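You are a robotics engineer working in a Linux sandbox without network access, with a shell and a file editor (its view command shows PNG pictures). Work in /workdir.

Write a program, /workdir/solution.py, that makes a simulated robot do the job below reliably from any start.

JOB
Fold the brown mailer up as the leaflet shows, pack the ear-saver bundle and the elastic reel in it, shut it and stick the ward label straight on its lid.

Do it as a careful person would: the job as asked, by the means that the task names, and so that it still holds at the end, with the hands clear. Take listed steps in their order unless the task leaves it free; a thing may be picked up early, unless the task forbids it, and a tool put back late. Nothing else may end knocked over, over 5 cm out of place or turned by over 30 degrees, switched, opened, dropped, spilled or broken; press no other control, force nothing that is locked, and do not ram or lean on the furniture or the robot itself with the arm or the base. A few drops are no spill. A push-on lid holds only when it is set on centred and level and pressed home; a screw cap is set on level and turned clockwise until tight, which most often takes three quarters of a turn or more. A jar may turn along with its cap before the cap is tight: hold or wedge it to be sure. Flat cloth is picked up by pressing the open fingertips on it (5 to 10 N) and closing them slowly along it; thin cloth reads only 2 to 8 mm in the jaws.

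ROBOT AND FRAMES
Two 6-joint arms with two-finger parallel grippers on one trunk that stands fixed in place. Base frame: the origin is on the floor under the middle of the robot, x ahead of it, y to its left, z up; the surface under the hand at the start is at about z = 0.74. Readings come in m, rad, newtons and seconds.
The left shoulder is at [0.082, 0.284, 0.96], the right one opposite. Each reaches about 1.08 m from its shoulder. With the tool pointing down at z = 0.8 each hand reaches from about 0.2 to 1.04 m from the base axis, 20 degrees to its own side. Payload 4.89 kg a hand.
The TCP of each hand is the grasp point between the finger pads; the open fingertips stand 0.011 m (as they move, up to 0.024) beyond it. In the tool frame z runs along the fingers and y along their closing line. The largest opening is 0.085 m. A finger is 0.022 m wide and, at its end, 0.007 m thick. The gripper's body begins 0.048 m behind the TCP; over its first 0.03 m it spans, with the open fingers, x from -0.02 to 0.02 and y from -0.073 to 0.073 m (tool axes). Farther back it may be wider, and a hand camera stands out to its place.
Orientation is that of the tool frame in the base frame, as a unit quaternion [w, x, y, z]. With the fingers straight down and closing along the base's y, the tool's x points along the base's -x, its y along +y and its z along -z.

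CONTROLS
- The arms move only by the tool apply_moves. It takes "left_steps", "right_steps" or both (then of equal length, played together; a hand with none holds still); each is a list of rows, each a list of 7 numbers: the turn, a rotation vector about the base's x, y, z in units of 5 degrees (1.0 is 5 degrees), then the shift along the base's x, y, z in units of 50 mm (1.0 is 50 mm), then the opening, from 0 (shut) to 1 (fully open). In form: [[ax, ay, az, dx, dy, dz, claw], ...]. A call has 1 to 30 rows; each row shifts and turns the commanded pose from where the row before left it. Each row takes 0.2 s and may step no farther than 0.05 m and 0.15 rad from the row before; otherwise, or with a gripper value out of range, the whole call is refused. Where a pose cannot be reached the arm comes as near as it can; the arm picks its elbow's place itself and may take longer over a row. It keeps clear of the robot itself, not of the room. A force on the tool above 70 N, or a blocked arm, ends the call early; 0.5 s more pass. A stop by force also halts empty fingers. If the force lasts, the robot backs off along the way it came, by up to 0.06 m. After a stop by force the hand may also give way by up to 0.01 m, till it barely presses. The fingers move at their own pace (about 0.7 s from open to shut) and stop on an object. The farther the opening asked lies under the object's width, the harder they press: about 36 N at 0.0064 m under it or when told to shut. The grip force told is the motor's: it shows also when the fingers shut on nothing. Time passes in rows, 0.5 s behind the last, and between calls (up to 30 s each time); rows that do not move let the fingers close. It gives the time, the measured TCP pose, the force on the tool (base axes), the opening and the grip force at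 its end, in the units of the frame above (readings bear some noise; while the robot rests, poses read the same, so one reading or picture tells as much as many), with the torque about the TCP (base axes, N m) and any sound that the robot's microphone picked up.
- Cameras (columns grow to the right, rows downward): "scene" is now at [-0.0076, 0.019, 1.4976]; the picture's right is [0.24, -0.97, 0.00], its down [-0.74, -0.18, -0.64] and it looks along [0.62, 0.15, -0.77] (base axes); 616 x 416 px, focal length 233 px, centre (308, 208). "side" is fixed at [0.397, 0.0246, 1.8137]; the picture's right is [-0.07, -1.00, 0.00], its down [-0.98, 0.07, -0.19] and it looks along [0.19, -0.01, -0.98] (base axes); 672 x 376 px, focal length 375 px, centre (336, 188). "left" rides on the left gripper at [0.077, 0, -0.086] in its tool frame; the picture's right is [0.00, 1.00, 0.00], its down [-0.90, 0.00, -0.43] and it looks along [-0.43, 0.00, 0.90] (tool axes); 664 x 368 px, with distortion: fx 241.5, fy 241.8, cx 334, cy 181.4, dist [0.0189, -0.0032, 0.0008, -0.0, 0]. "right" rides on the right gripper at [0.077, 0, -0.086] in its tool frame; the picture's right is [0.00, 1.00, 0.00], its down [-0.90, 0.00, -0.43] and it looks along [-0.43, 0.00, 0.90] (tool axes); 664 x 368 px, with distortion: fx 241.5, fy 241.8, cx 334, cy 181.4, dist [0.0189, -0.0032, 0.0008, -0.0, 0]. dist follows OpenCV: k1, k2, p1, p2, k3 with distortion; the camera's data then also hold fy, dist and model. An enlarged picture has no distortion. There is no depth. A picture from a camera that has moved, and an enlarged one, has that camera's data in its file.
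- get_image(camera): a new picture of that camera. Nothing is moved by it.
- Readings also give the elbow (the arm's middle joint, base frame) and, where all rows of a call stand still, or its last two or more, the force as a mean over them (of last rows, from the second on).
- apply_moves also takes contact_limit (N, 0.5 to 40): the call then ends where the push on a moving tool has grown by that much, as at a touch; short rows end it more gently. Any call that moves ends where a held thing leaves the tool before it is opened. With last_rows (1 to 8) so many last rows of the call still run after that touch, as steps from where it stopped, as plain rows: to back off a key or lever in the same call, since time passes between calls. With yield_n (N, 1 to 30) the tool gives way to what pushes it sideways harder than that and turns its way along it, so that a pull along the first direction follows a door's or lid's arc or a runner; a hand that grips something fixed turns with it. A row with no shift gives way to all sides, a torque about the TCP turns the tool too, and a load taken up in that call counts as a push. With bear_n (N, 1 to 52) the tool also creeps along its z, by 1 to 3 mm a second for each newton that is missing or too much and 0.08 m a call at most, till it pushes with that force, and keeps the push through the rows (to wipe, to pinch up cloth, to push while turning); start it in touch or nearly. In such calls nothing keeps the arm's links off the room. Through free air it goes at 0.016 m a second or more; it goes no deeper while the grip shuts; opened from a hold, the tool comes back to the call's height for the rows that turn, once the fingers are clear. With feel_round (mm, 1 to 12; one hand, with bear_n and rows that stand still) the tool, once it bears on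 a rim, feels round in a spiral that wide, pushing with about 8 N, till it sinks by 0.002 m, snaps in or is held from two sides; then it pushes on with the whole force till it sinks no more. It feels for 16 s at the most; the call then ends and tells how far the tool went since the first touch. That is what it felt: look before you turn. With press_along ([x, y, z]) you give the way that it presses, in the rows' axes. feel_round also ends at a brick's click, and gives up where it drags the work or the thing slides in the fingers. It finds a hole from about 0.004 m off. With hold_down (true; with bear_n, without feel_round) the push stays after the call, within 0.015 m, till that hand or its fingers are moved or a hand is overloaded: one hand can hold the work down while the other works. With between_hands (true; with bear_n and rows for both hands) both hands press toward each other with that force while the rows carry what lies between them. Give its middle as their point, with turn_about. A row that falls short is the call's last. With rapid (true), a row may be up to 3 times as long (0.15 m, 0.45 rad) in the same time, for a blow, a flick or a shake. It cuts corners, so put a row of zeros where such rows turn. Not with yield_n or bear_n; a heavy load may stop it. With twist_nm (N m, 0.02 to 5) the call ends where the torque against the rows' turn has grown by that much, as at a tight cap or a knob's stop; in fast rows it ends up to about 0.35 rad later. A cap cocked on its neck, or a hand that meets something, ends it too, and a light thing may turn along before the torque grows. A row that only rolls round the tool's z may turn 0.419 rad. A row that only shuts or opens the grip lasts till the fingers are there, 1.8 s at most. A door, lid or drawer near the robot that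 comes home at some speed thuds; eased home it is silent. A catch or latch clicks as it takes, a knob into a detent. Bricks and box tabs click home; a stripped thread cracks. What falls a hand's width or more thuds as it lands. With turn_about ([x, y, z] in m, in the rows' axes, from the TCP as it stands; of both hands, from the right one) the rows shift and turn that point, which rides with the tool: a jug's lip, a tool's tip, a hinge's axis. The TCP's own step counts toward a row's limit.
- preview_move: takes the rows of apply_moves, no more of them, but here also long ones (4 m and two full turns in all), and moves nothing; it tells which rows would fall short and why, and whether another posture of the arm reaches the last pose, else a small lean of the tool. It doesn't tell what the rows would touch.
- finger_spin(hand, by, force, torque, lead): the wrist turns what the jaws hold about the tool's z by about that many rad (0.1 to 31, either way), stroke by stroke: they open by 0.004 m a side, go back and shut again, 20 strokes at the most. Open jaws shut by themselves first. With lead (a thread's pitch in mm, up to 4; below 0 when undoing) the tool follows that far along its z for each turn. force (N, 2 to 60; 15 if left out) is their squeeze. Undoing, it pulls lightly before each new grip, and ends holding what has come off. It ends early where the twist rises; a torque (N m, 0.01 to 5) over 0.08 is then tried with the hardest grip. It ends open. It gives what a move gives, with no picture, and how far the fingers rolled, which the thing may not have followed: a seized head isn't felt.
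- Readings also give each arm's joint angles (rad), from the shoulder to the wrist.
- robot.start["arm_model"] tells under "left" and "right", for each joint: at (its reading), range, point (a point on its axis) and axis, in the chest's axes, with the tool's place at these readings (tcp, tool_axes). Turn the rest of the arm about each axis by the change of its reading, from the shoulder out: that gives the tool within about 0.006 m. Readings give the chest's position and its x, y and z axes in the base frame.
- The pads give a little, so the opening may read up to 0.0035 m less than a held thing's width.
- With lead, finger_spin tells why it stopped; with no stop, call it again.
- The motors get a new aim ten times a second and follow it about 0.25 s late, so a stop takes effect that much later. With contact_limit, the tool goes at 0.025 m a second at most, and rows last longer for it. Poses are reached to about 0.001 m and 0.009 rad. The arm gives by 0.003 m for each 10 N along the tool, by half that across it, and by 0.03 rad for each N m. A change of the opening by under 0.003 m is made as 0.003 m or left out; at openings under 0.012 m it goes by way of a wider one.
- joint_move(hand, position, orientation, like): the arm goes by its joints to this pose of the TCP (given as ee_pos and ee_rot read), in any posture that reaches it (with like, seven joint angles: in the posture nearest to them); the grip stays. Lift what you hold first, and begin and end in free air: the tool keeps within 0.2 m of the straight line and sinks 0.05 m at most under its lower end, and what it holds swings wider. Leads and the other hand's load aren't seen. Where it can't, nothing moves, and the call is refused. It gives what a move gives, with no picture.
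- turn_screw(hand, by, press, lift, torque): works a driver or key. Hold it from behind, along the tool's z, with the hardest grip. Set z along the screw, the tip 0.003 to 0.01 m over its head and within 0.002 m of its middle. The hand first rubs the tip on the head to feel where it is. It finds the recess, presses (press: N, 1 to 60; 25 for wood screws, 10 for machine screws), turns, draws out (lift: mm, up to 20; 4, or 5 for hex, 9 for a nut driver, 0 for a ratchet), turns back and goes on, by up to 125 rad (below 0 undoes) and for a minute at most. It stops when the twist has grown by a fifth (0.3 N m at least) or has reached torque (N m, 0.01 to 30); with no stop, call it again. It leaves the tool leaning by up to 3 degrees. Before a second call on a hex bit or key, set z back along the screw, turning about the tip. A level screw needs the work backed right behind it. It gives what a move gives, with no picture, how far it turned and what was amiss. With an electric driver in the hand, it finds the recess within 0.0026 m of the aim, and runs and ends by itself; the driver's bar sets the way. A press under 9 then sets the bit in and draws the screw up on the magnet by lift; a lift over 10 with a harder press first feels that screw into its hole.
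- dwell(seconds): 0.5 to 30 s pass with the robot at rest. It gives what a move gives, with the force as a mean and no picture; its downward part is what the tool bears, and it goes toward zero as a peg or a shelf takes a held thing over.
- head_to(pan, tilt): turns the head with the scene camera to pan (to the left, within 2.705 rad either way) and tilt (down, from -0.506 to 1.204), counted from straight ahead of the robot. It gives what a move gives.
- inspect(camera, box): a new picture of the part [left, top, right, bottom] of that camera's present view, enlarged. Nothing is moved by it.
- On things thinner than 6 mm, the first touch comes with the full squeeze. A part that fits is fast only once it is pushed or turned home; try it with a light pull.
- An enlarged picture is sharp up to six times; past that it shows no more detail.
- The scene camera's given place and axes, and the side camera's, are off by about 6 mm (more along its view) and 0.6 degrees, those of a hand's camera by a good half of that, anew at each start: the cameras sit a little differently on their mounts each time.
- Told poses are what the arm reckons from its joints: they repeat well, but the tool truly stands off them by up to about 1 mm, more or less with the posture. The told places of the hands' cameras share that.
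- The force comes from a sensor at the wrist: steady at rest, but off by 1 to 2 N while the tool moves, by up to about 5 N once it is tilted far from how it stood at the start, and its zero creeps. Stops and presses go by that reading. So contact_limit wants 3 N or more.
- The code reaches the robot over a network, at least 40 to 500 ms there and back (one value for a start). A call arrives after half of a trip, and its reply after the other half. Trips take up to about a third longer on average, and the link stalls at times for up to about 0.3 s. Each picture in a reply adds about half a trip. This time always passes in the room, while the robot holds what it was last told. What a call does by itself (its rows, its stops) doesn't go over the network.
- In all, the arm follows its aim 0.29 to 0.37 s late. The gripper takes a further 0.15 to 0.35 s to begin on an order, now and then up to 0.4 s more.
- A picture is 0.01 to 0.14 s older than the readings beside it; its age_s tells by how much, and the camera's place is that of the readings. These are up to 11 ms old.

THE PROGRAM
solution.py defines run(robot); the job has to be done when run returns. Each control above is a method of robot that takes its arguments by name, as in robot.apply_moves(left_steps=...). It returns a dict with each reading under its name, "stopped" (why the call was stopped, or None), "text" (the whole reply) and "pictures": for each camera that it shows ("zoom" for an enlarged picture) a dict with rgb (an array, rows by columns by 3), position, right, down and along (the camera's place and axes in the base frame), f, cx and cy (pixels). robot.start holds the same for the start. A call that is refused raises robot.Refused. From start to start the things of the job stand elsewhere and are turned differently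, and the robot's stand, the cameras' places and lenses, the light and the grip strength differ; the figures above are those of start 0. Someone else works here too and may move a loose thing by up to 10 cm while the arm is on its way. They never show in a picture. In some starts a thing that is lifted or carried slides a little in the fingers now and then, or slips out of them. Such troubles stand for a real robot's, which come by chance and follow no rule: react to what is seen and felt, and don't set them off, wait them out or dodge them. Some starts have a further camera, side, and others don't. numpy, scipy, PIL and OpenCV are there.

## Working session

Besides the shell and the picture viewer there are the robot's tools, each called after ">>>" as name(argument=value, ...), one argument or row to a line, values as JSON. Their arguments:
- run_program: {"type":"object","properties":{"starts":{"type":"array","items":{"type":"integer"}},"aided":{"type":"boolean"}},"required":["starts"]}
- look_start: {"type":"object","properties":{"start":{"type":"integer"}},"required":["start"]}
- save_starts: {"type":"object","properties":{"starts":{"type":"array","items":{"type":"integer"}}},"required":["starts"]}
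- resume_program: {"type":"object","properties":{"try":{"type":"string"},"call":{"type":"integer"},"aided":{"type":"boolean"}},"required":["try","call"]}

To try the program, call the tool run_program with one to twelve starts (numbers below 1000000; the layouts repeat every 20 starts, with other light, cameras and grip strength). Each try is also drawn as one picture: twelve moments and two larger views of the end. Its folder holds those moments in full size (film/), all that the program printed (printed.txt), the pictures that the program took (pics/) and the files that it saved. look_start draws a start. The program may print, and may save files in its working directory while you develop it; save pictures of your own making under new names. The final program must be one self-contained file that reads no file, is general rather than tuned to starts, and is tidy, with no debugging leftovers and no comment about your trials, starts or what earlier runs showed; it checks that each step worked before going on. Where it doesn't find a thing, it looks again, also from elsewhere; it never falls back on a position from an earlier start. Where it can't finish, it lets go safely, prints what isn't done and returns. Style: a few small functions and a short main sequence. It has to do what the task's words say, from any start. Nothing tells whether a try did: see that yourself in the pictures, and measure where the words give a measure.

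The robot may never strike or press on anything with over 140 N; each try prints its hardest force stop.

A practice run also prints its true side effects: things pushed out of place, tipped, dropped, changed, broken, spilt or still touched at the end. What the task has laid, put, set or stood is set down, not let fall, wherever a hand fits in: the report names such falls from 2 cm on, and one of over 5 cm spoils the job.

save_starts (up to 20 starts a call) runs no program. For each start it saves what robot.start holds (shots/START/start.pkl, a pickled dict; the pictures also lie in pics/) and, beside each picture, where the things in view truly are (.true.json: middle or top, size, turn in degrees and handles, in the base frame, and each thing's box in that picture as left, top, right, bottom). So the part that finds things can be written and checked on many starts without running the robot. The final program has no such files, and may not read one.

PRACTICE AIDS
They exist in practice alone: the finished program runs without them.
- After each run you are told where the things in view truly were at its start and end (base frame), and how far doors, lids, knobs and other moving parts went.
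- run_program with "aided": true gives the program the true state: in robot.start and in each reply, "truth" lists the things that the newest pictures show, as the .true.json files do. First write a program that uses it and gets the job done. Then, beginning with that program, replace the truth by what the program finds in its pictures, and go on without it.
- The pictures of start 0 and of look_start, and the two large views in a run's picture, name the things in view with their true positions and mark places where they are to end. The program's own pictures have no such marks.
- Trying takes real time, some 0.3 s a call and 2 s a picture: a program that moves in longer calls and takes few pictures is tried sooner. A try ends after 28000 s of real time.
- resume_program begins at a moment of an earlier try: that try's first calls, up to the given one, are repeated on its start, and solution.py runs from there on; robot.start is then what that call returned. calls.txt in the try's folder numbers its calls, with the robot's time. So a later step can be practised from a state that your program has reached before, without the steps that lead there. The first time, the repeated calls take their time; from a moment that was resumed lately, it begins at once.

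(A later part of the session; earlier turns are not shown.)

```bash
cd /workdir; dev/lg
```

```text
## 022_start14
hold tip[-54.5 100.4 3.3] e[1.2 1.5 13.0] F[0.6 -1.4 26.2] w0 O[0.4 0.2 0.1]  box(0 0 2 0 0)
look a   box(0 0 2 0 0)
in tip[0.4 -122.0 -1.1] e[0.3 -4.0 0.4] F[1.4 -10.3 5.3] w0 O[0.2 1.1 25.1]  box(0 1 2 0 0)
in tip[0.4 -121.4 -1.2] e[0.4 -4.3 0.3] F[0.4 -11.3 5.3] w0 O[-0.1 1.4 24.9]  box(0 1 2 0 0)
14 tip[1.0 -115.7 39.5] e[0.9 -4.1 -0.9] F[2.4 -9.7 0.4] w0 O[-0.5 1.8 25.4] bw=11 fw=4 box(0 3 13 0 12)
28 tip[1.3 -100.7 79.8] e[1.2 -3.9 0.2] F[1.6 -11.7 5.4] w0 O[-0.2 2.3 24.9] bw=24 fw=8 box(1 6 25 0 24)
42 tip[1.2 -77.0 114.9] e[1.1 -3.7 0.5] F[2.9 -8.4 5.5] w0 O[-0.2 2.1 25.4] bw=37 fw=10 low=1 box(1 13 36 0 37)
look a1  bw=12 fw=1 low=2 box(0 3 13 0 12)
40 tip[44.7 -76.5 92.6] e[-0.4 0.2 0.2] F[-0.5 -1.6 -1.4] w0 O[-1.2 2.0 26.2] bw=40 fw=5 low=1 box(0 15 38 0 40)
88 tip[46.6 41.0 156.1] e[1.5 -1.3 -1.1] F[3.2 -4.8 1.6] w0 O[-0.3 17.6 23.2] bw=73 fw=24 lbe=2 lfe=-20 llw=1 low=1 l=1 box(11 59 56 11 73)
down tip[44.9 -134.1 25.8] e[0.0 0.0 0.0] F[0.6 0.5 -0.4] w0 O[-3.4 8.8 24.5] bw=30 fw=11 lbe=2 lfe=-9 llw=1 low=1 l=1 box(17 25 30 11 30)
look a2  bw=29 fw=11 lbe=1 lfe=-9 llw=1 low=1 box(13 18 30 8 29)
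hold tip[-62.0 5.0 3.0] e[-0.1 0.8 14.4] F[-6.8 -3.5 34.9] w0 O[0.6 0.7 0.2] bw=28 fw=11 lbe=1 lfe=-1 llw=1 box(0 -9 1 1 0)
in tip[0.4 -118.5 1.8] e[0.4 -1.3 3.3] F[1.9 -6.7 13.0] w0 O[-6.3 -2.7 34.3] bw=28 lbe=1 llw=1 box(0 -9 1 1 0)
in tip[0.4 -116.3 1.9] e[0.4 -2.0 3.4] F[0.7 -11.2 24.4] w0 O[-5.2 -3.0 34.1] bw=28 lbe=1 llw=1 box(0 -9 1 1 0)
15 tip[0.6 -113.0 12.4] e[0.7 -0.2 -1.1] F[0.3 0.3 -0.2] w0 O[-6.0 -3.5 35.0] bw=28 fw=6 lbe=1 llw=1 box(0 -9 1 1 0)
30 tip[0.4 -108.3 27.1] e[0.3 -0.4 -0.6] F[-0.2 0.1 0.6] w0 O[-5.4 -3.7 34.8] bw=28 fw=6 lbe=1 llw=1 box(0 -9 1 1 0)
45 tip[0.4 -99.6 39.7] e[0.4 -0.3 -0.3] F[-0.3 -1.1 1.4] w0 O[-5.4 -2.8 34.7] bw=28 fw=6 lbe=1 llw=1 box(0 -9 1 1 0)
look a3  bw=28 fw=6 lbe=1 llw=1 box(0 -9 1 1 0)
need if not lo<=a<=hi: raise Exception(f'{k} {a}') ^^^^^^^^^^^^^^^^^^^^^^^^^^^ Exception: front wall 5.8
```

```bash
cd /workdir; cat dev/lib1.py; cat dev/ck.py
```

```text
import numpy as np, json, time, os
from PIL import Image
from scipy.spatial.transform import Rotation as Rot
np.set_printoptions(precision=4,suppress=True,linewidth=200)
X_,Y_,Z=np.eye(3)
H={1:'right',-1:'left'}
START=int(os.getcwd().split('start')[-1].split('_')[0]); VAR=START//20
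def rot(ax,deg):
    ax=np.array(ax,float); return Rot.from_rotvec(ax/np.linalg.norm(ax)*np.radians(deg)).as_matrix()
def q2R(q): return Rot.from_quat([q[1],q[2],q[3],q[0]]).as_matrix()
def unit(v): v=np.array(v,float); return v/np.linalg.norm(v)
def tool(z,x):
    z=unit(z); x=unit(np.array(x,float)-z*np.dot(x,z)); return np.c_[x,np.cross(z,x),z]
def tipz(w): return np.sqrt(57.5**2-(w/2-5.7)**2)-33.2
def cs(a): return np.cos(np.radians(a)),np.sin(np.radians(a))
def lean(x=0,y=0): return unit([np.tan(np.radians(x)),np.tan(np.radians(y)),1])
class Short(Exception): pass
class B:
    def __init__(g,robot):
        g.r=robot; g.last=robot.start; g.cmd={}; g.T={}; g.log=open('log.txt','w'); g.note(robot.start); g.cams=dict(robot.start.get('pictures') or {})
        for c in g.cams: g.cams[c]=dict(g.cams[c],rgb=g.cams[c]['rgb'][:,:,:0])
        for s in H: g.cmd[s]=(*g.pose(s),min(85,g.last[H[s]+'_width']*1e3))
    def p(g,*a): print(*a,file=g.log,flush=True)
    def truth(g,r):
        if r.get('truth'): g.seen=[]
        for t in r.get('truth') or []:
            k=t['name'].replace('brown mailer ',''); g.T[k]=t; g.seen.append(k)
    def note(g,r): g.last=r; g.truth(r); return r
    def pose(g,s): return np.array(g.last[H[s]+'_ee_pos']),q2R(g.last[H[s]+'_ee_rot'])
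    def sync(g,s): g.cmd[s]=(*g.pose(s),g.cmd[s][2])
    def F(g,s): return np.array(g.last.get(H[s]+'_mean force',g.last[H[s]+'_force']))
    def rows(g,s,path):
        p,R,w=g.cmd[s]; out=[]
        for p2,R2,w2 in path:
            out.append([*map(float,Rot.from_matrix(R2@R.T).as_rotvec()/np.radians(5)),*map(float,(p2-p)/0.05),float(w2/85)]); p,R=p2,R2
        return out
    def play(g,paths,**kw):
        n=max(map(len,paths.values()))
        paths={s:P+[P[-1]]*(n-len(P)) for s,P in paths.items()}
        for i in range(0,n,30):
            r=g.note(g.r.apply_moves(**{H[s]+'_steps':g.rows(s,P[i:i+30]) for s,P in paths.items()},**kw))
            for s,P in paths.items(): g.cmd[s]=P[i:i+30][-1]
            if 'bear_n' in kw or r['stopped']:
                for s in paths: g.sync(s)
            if r['stopped']:
                g.p('STOP',r['stopped'][:90])
                if 'passed its limit' in r['stopped']: raise Short()
                break
            for s in paths:
                if 'out of reach' in r['text'] or np.linalg.norm(g.pose(s)[0]-g.cmd[s][0])>0.03:
                    g.p('SHORT',[l for l in r['text'].split('\n') if 'short' in l or 'reach' in l or 'row' in l]); g.sync(s); raise Short()
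        return r
    def interp(g,a,ways,v,wr):
        P=[]
        for b in ways:
            rv=Rot.from_matrix(b[1]@a[1].T).as_rotvec()
            n=int(max(1,np.ceil(np.linalg.norm(b[0]-a[0])*1e3/v-1e-6),np.ceil(np.linalg.norm(rv)/wr)))
            for k in range(1,n+1): P.append((a[0]+(b[0]-a[0])*k/n,Rot.from_rotvec(rv*k/n).as_matrix()@a[1],b[2]))
            a=b
        return P
    def go(g,hw,v=45,wr=0.14,**kw): return g.play({s:g.interp(g.cmd[s],w,v,wr) for s,w in hw.items()},**kw)
    def mv(g,s,ways,v=45,**kw): return g.go({s:ways},v,**kw)
    def air(g,s,ways,v=45): g.mv(s,ways,v); g.sync(s)
    def frame(g):
        m=g.T['brown mailer']; g.C=np.array([*m['centre'][:2],0.74]); g.yaw=m['yaw']; g.M=rot(Z,g.yaw)
    def W(g,*p): return g.C+g.M@np.array(p,float)/1e3
    def at(g,p,up,cam,w=0,off=(0,0,0)):
        R=g.M@tool(-np.array(up,float),cam)
        return (g.W(*p)-R@(np.array([0,0,tipz(w)])+off)/1e3,R,w)
    def by(g,a,d,w=None): return (a[0]+g.M@np.array(d,float)/1e3,a[1],a[2] if w is None else w)
    def up(g,a,z,w=None): return (np.array([*a[0][:2],max(a[0][2],0.74+z/1e3)]),a[1],a[2] if w is None else w)
    def st(g,tag,s=None):
        A=' '.join(f"{''.join(x[0] for x in k.split())}={g.T[k]['now']:.0f}" for k in sorted(g.seen) if abs(g.T[k].get('now',0))>0.6)
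        m=g.T['brown mailer']; d=(np.array(m['centre'])-g.C)@g.M*1e3; x=''
        f=lambda v:'['+' '.join(f'{a:.1f}' for a in v)+']'
        if s:
            p,R=g.pose(s); w=g.last[H[s]+'_width']*1e3
            x=f"tip{f((p+R[:,2]*tipz(w)/1e3-g.C)@g.M*1e3)} e{f((p-g.cmd[s][0])@g.M*1e3)} F{f(g.F(s)@g.M)} w{w:.0f} O{f(g.F(-s)@g.M)}"
        snd=[l for l in g.last['text'].split('\n') if 'sound' in l or 'heard' in l or 'click' in l]
        g.p(tag,x,A,f"box({d[0]:.0f} {d[1]:.0f} {d[2]:.0f} {m['yaw']-g.yaw:.0f} {m['tilt']})",*snd)
    def snap(g,name,at=None,rad=0.3,cam='side'):
        if at is None: r=g.r.get_image(camera=cam); im=r['pictures'][cam]
        else:
            c=g.cams[cam]; d=np.array(at)-c['position']; z=d@np.array(c['along'])
            u=c['cx']+c['f']*(d@np.array(c['right']))/z; v=c['cy']+c['f']*(d@np.array(c['down']))/z; k=c['f']*rad/z
            Hh,W=c['rgb'].shape[:2]
            r=g.r.inspect(camera=cam,box=[int(max(0,u-k)),int(max(0,v-k*.6)),int(min(W,u+k)),int(min(Hh,v+k*.6))]); im=r['pictures']['zoom']
        g.truth(r)
        if name: Image.fromarray(im['rgb']).save(name+'.png')
        return im
    def look(g,n,at=(0,0,30),rad=0.3,cam='side'): g.snap(n,g.W(*at),rad,cam); g.st('look '+n)
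    def press(g,s,p,up,cam,w=0,n=25,z=130):
        a=g.at((p[0],p[1],p[2]+11*abs(unit(up)@Z-1)**.5*1.35),up,cam,w)
        g.air(s,[g.up(g.cmd[s],z,w),g.up(a,z),g.by(a,(0,0,6))]); F0=g.F(s)
        g.mv(s,[g.by(a,(0,0,-n/3))],6)
        for k in range(1):
            F=(g.F(s)-F0)@g.M
            g.mv(s,[g.by(g.cmd[s],(F[0]/3,F[1]/3,(F[2]-n)/2.6))],5)
        g.st('hold',s)
    def release(g,s,z=130):
        for k in range(2): g.air(s,[g.up(g.cmd[s],z)]) if k==0 or g.pose(s)[0][2]<0.735+z/1e3 else 0
import os,glob,pickle
def resume_state(robot):
    t=robot.start['time']
    if t==0: return None
    S=os.getcwd().split('start')[-1].split('_')[0]
    best=None
    for f in sorted(glob.glob(f'/workdir/runs/*start{S}*/ck_*.pkl')):
        d=pickle.load(open(f,'rb'))
        if abs(d['time']-t)<0.051 and np.allclose(d['pos'],robot.start['left_ee_pos']+robot.start['right_ee_pos'],atol=3e-4): best=d
    return best
class Count:
    def __init__(s,r,n): s.r=r; s.n=n; s.start=r.start; s.Refused=r.Refused
    def __getattr__(s,k):
        f=getattr(s.r,k)
        def g(**kw):
            s.n+=1; return f(**kw)
        return g
def stages(robot,B,L,stop=None):
    d=resume_state(robot); robot=Count(robot,d['n'] if d else 0); b=B(robot); t0=time.time()
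    names=[n for n,_ in L]; i0=0
    if d:
        b.__dict__.update(d['state']); i0=names.index(d['stage'])+1
    for n,f in L[i0:]:
        try: f(b)
        except Exception:
            import traceback; b.p(' '.join(traceback.format_exc().split()[-12:])); break
        b.note(robot.dwell(seconds=0.5))
        st={k:v for k,v in b.__dict__.items() if k not in('r','log','last')}
        pickle.dump(dict(stage=n,n=robot.n,time=b.last['time'],pos=b.last['left_ee_pos']+b.last['right_ee_pos'],state=st),open(f'ck_{n}.pkl','wb'))
        b.p(f'== {n} call {robot.n} t={b.last["time"]} wall={time.time()-t0:.0f}')
        if n==stop: break
```

```bash
cd /workdir; cat dev/f8.py; cat dev/mk dev/lg; ls dev runs | head -80
```

```text
FR=(0,-1,0)
def vec(g,v): return list(map(float,g.M@unit(v)))
def need(g,k,lo,hi=999,at=(0,0,30)):
    if k not in g.seen: g.snap('',g.W(*at),0.1)
    a=g.T[k]['now']
    if not lo<=a<=hi: raise Exception(f'{k} {a}')
def notch(g,s,hy,a,dz=0,back=0):
    r=hy+119.3-3.8+6.5+back; c,k=cs(a); up=np.array([0,k,c])
    return g.at(np.array([0,hy-r*c,1.5+r*k])+up*(dz-1.5),up,(s,0,0))
def wedge(g,s,hy,force,calls,sh=0):
    N=lambda *a,**k:notch(g,s,hy,*a,**k); b=-force/3
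    g.air(s,[g.up(g.cmd[s],60,0),N(0,60,9),N(0,7,9)]); F0=g.F(s)
    g.mv(s,[N(0,-1.5,9),N(0,-1.5,8.9),N(0,-1.5,3),N(0,-1.5,b)],4); g.st('in',s)
    f=-(g.F(s)-F0)@g.M[:,1]; b-=(force-f)/2.5; g.mv(s,[N(0,-1.5,b)],4); g.st('in',s)
    for A in calls:
        g.play({s:[N(a,-1.5,b-sh*min(1,a/20)) for a in A]}); g.st(A[-1],s)
    a0=A[-1]; g.mv(s,[N(a,-1.5,b-sh) for a in(a0-8,a0-16,a0-24)],20); g.air(s,[N(a0-24,0,15),g.by(N(a0-24,0,15),(0,-25,10))],20)
def heave(g,s,hy,a,x=45,d=20,gap=0):
    r=hy+119.3; c,k=cs(a); t=np.clip(88-a,0,25); ct,kt=cs(t); up=np.array([0,-kt,ct]); nf=np.array([0,ct,kt])
    p=np.array([s*x,hy-r*c-1.5*k,1.5+r*k-1.5*c])-up*d-nf*(6.5+gap); 
    if p[2]<4: p=p+up*(4-p[2])/ct
    return g.at(p,up,(s,0,0))
def wing_at(g,s,a,x=127,L=50):
    r=180-56.5; c,k=cs(a); o=11*k+26*max(c,0)+3*max(-c,0)+1.5
    return g.at((s*x,56.5+r*c+o*k,max(7,1.5+r*k-o*c)),lean(s*L),FR)
def first(g,s=1):
    g.frame(); g.press(-s,(-s*55,100,3),lean(-s*22,5),FR,n=32); g.look('a',(0,0,0),0.2)
    wedge(g,s,56.5,13,[np.arange(a+2,a+15,2) for a in(0,14,28)],1.5); g.look('a1',(0,0,0),0.2); need(g,'back wall',4)
    Hv=lambda *a,**k:heave(g,s,56.5,*a,**k)
    g.air(s,[g.by(Hv(8,gap=20),(0,0,30)),Hv(8,gap=12)]); g.mv(s,[Hv(a) for a in(8,13,20,30,40)],15); g.st(40,s)
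    g.mv(s,[Hv(a) for a in(50,60,70,80,88)],30); g.st(88,s); need(g,'back wall',60)
    g.air(s,[Hv(a) for a in(76,62,48,34,20)]+[Hv(20,gap=30)],35); g.st('down',s)
    g.mv(-s,[g.by(g.cmd[-s],(0,0,15)),g.by(g.cmd[-s],(0,-35,60))],10); g.sync(-s); g.look('a2',(0,0,0),0.2); g.frame()
    g.press(-s,(-s*62,5,3),lean(-s*25,0),FR,n=36,z=55)
    wedge(g,s,-56.5,15,[np.arange(a+3,a+16,3) for a in(0,15,30)]); g.look('a3',(0,0,30),0.2); need(g,'front wall',9)
def back(g,s=1):
    g.frame(); W=lambda *a,**k:wing_at(g,s,*a,**k)
    g.air(s,[g.at((s*150,-80,110),lean(s*25),(s*.5,-1,0)),g.at((s*175,60,100),lean(s*50),FR),g.by(W(25,x=170),(0,0,20)),W(25,x=165)])
    g.mv(s,[W(25)],15); g.mv(s,[W(a) for a in(35,45,60,75)],25); g.st(75,s); need(g,'back wall',50)
    g.release(-s,90); g.press(-s,(-s*203,0,3),lean(-s*20),FR,n=30,z=90)
    g.mv(s,[W(a,122) for a in(90,105,120,135,150,161)],25); g.st(161,s); g.look('b',(0,0,30),0.25)
    g.air(s,[W(a,122) for a in(150,135,120,105,90,75)]+[W(70,x=175)],30); g.look('b1',(0,0,30),0.25); need(g,'back wall',60)
def front(g,s=1):
    g.release(-s,90); g.frame(); g.press(-s,(-s*45,26,3),lean(-s*15,-4),FR,n=30,z=110)
    Hv=lambda *a,**k:heave(g,s,-56.5,*a,x=65,**k); P=lambda y,z:g.at((s*65,y,z),Z,(s,0,0))
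    g.air(s,[g.at((s*190,-60,130),lean(s*20),(s*.5,-1,0)),g.by(Hv(12,gap=15),(0,0,80)),Hv(12,gap=12)]); g.look('c',(0,-60,30),0.15)
    g.mv(s,[Hv(a) for a in(12,20,30,42,55,70,88)],10); g.st(88,s); need(g,'front wall',60)
    g.mv(s,[P(-45,41),P(-30,33),P(-22,22),P(-20,12)],12); g.look('c1',(0,-60,30),0.15)
    g.air(s,[P(-22,30),P(-45,55),P(-75,75),P(-80,110)],20); g.look('c2',(0,-60,30),0.15); need(g,'front wall',60)
def pinch_front(g,s):
    g.frame(); P=lambda z,w:g.at((s*45,-56.5,z),lean(s*14),(s,0,0),w)
    g.air(s,[g.by(P(34,60),(s*20,0,75)),P(34,60)]); b=P(34,3)
    g.play({s:[(b[0],b[1],0)]*2}); g.mv(s,[g.by(g.cmd[s],(0,0,-6))],4); g.st('pinch',s)
def ear(g,s,f,amax=160):
    def at(a,rho=32,gap=0):
        c,n=cs(a); d=np.array([s*c,-f*n,0]); N=np.array([s*n,f*c,0])
        up=unit((s*0.75,-f*0.2*max(0,a-60)/95,0.66)); R=tool(-up,FR)
        sup=11*abs(R[:,0]@N)+6.5*abs(R[:,1]@N)
        return g.at(np.array([s*100,f*56.5,16])+rho*d+(1.5+sup+gap)*N,up,FR)
    p0=at(0,gap=16)
    g.air(s,[g.by(p0,(s*42,-f*60,25)),g.by(p0,(s*42,0,15)),p0])
    g.mv(s,[at(a) for a in(0,10,20,32,45,60,75,90)],12); g.st(90,s)
    g.mv(s,[at(a) for a in np.linspace(105,amax,5)],12); g.st(amax,s)
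    p=at(90,gap=12); g.air(s,[at(130),at(105),p,g.by(p,(s*35,0,40))],25); g.st('off',s)
def ears(g,s):
    g.release(s,110); g.frame(); g.air(s,[g.at((s*200,-60,120),lean(s*45),FR)]); g.look('d',(s*100,0,30),0.12)
    ear(g,s,-1); ear(g,s,1); g.look('d%d'%s,(s*100,0,30),0.12); need(g,H[s]+' front ear',55); need(g,H[s]+' back ear',55)
def side(g,s,lift):
    g.frame(); hold=g.cmd[-s]
    def P(a,L=30):
        c,k=cs(a); r=np.interp(a,(0,45),(124,112)); o=np.interp(a,(0,30,60,90),(16,16,8,7))
        return g.at((s*(103.3+r*c+o*k),0,max(4,1.5+r*k-o*c)),lean(s*L),FR)
    g.go({s:[g.at((s*250,0,60),lean(s*25),FR),g.at((s*248,0,4),lean(s*25),FR)],-s:[g.by(hold,(0,0,lift))]},20); g.look('e',(s*150,0,30),0.14)
    g.mv(s,[P(0)],10); g.mv(-s,[hold],10); g.st('under',s)
    g.mv(s,[P(a) for a in(15,30,45,60,75,90)],22); g.st(90,s); need(g,H[s]+' outer wall',50,at=(s*100,0,40))
    YS=np.sign((g.M.T@g.cmd[s][1])[0,1])
    def Q(x,z,w=0,L=0): return g.at((s*x,0,z),lean(s*L),FR,w,off=(0,-s*YS*(w/2+3.2),0))
    g.mv(s,[Q(97,112,0,25),Q(85,107,0,18),Q(72,96,0,10)],10); g.st('top45',s)
    g.mv(s,[Q(63,82),Q(60,68)],8); g.look('e1',(s*100,0,40),0.12); g.st('top90',s)
    g.play({s:[Q(60,68,w) for w in(11,22,33,44,44)]}); g.st('open',s)
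    g.mv(s,[Q(60,50,44),Q(61,32,44)],6); g.look('e2',(s*100,0,40),0.12); g.st('down',s)
    g.mv(s,[Q(61+d,32,44-d) for d in(8,16,24,32)],4); g.st('in',s)
    g.play({s:[g.at((s*100,0,32),Z,FR,0)]*3}); g.look('e3',(s*100,0,40),0.12); g.st('pinch',s)
def run(robot):
    stages(robot,B,[('first',first),('back',back),('front',front),('pinch',lambda g:pinch_front(g,1)),('earsL',lambda g:ears(g,-1)),('sideL',lambda g:side(g,-1,45))])
#!/bin/bash
cd /workdir/dev; cat "$@" > ../solution.py
#!/bin/bash
# print logs of run number $1 (default last)
cd /workdir/runs; n=${1:-$(ls | sed 's/_.*//' | sort -n | tail -1)}; n=$(printf %03d $((10#$n)))
for d in ${n}_*; do echo "## $d"; grep -a -E "${2:-.}" $d/log.txt | cut -c1-260; done
dev:
ck.py
e1.py
e2.py
e3.py
e4.py
e5.py
f1.py
f2.py
f3.py
f4.py
f5.py
f6.py
f7.py
f8.py
lay.py
lg
lib0.py
lib1.py
m1.py
mk
rect.py
sheet.py
truth.py
x1.py

runs:
002_start1
003_start1
004_start1
005_start1
006_start1
007_start1
007_start21
007_start41
008_start1
008_start9
009_start16
010_start16
010_start36
010_start56
010_start76
011_start24
011_start4
011_start44
011_start64
012_start14
012_start5
013_start14
013_start34
014_start14
014_start5
015_start14
015_start5
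016_start14
016_start34
016_start54
016_start74
017_start5
018_start25
018_start45
018_start5
019_start5
020_start5
021_start14
021_start34
022_start14
```

```bash
cd /workdir; cat dev/sheet.py; ls runs/022_start14 shots/14 shots/14/pics; dev/lg 22 | head -40
```

```text
import sys,glob,os
from PIL import Image,ImageDraw
def last(): return sorted(glob.glob('/workdir/runs/*'),key=lambda d:int(os.path.basename(d).split('_')[0]))[-1]
a=sys.argv[1:]
d=last()
if a and a[0].startswith('@'): d=glob.glob('/workdir/runs/'+a.pop(0)[1:].zfill(3)+'_*')[0]
cols=3;w=600
if a and a[0].isdigit(): cols=int(a.pop(0))
if a and a[0].isdigit(): w=int(a.pop(0))
fs=[f for p in (a or ['*']) for f in sorted(glob.glob(f'{d}/{p}.png')) if not f.endswith('film.png')]
ims=[Image.open(f).convert('RGB') for f in fs]
if ims:
    ims=[i.resize((w,i.height*w//i.width),Image.LANCZOS) for i in ims]
    h=max(i.height for i in ims)
    W=Image.new('RGB',(w*min(cols,len(ims)),h*((len(ims)+cols-1)//cols)))
    for k,(i,f) in enumerate(zip(ims,fs)):
        ImageDraw.Draw(i).text((3,3),os.path.basename(f),fill=(255,255,0)); W.paste(i,(w*(k%cols),h*(k//cols)))
    W.save('/tmp/a.png')
print(d)
runs/022_start14:
a.png
a1.png
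a2.png
a3.png
calls.txt
film
film.png
log.txt
pics
printed.txt
solution.py

shots/14:
pics
start.pkl

shots/14/pics:
000_left.json
000_left.png
000_left.true.json
000_right.json
000_right.png
000_right.true.json
000_scene.json
000_scene.png
000_scene.true.json
000_side.json
000_side.png
000_side.true.json
## 022_start14
hold tip[-54.5 100.4 3.3] e[1.2 1.5 13.0] F[0.6 -1.4 26.2] w0 O[0.4 0.2 0.1]  box(0 0 2 0 0)
look a   box(0 0 2 0 0)
in tip[0.4 -122.0 -1.1] e[0.3 -4.0 0.4] F[1.4 -10.3 5.3] w0 O[0.2 1.1 25.1]  box(0 1 2 0 0)
in tip[0.4 -121.4 -1.2] e[0.4 -4.3 0.3] F[0.4 -11.3 5.3] w0 O[-0.1 1.4 24.9]  box(0 1 2 0 0)
14 tip[1.0 -115.7 39.5] e[0.9 -4.1 -0.9] F[2.4 -9.7 0.4] w0 O[-0.5 1.8 25.4] bw=11 fw=4 box(0 3 13 0 12)
28 tip[1.3 -100.7 79.8] e[1.2 -3.9 0.2] F[1.6 -11.7 5.4] w0 O[-0.2 2.3 24.9] bw=24 fw=8 box(1 6 25 0 24)
42 tip[1.2 -77.0 114.9] e[1.1 -3.7 0.5] F[2.9 -8.4 5.5] w0 O[-0.2 2.1 25.4] bw=37 fw=10 low=1 box(1 13 36 0 37)
look a1  bw=12 fw=1 low=2 box(0 3 13 0 12)
40 tip[44.7 -76.5 92.6] e[-0.4 0.2 0.2] F[-0.5 -1.6 -1.4] w0 O[-1.2 2.0 26.2] bw=40 fw=5 low=1 box(0 15 38 0 40)
88 tip[46.6 41.0 156.1] e[1.5 -1.3 -1.1] F[3.2 -4.8 1.6] w0 O[-0.3 17.6 23.2] bw=73 fw=24 lbe=2 lfe=-20 llw=1 low=1 l=1 box(11 59 56 11 73)
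down tip[44.9 -134.1 25.8] e[0.0 0.0 0.0] F[0.6 0.5 -0.4] w0 O[-3.4 8.8 24.5] bw=30 fw=11 lbe=2 lfe=-9 llw=1 low=1 l=1 box(17 25 30 11 30)
look a2  bw=29 fw=11 lbe=1 lfe=-9 llw=1 low=1 box(13 18 30 8 29)
hold tip[-62.0 5.0 3.0] e[-0.1 0.8 14.4] F[-6.8 -3.5 34.9] w0 O[0.6 0.7 0.2] bw=28 fw=11 lbe=1 lfe=-1 llw=1 box(0 -9 1 1 0)
in tip[0.4 -118.5 1.8] e[0.4 -1.3 3.3] F[1.9 -6.7 13.0] w0 O[-6.3 -2.7 34.3] bw=28 lbe=1 llw=1 box(0 -9 1 1 0)
in tip[0.4 -116.3 1.9] e[0.4 -2.0 3.4] F[0.7 -11.2 24.4] w0 O[-5.2 -3.0 34.1] bw=28 lbe=1 llw=1 box(0 -9 1 1 0)
15 tip[0.6 -113.0 12.4] e[0.7 -0.2 -1.1] F[0.3 0.3 -0.2] w0 O[-6.0 -3.5 35.0] bw=28 fw=6 lbe=1 llw=1 box(0 -9 1 1 0)
30 tip[0.4 -108.3 27.1] e[0.3 -0.4 -0.6] F[-0.2 0.1 0.6] w0 O[-5.4 -3.7 34.8] bw=28 fw=6 lbe=1 llw=1 box(0 -9 1 1 0)
45 tip[0.4 -99.6 39.7] e[0.4 -0.3 -0.3] F[-0.3 -1.1 1.4] w0 O[-5.4 -2.8 34.7] bw=28 fw=6 lbe=1 llw=1 box(0 -9 1 1 0)
look a3  bw=28 fw=6 lbe=1 llw=1 box(0 -9 1 1 0)
need if not lo<=a<=hi: raise Exception(f'{k} {a}') ^^^^^^^^^^^^^^^^^^^^^^^^^^^ Exception: front wall 5.8
```

```bash
cd /workdir; python dev/sheet.py @22 2 560 'a*'; python -c "
from PIL import Image
a=Image.open('/tmp/a.png'); b=Image.open('shots/14/pics/000_side.png').convert('RGB'); c=Image.open('shots/14/pics/000_scene.png').convert('RGB')
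W=Image.new('RGB',(1300,a.height+420)); W.paste(a,(0,0)); W.paste(b,(0,a.height)); W.paste(c,(680,a.height)); W.save('/tmp/a.png')"
```

```text
/workdir/runs/022_start14
```

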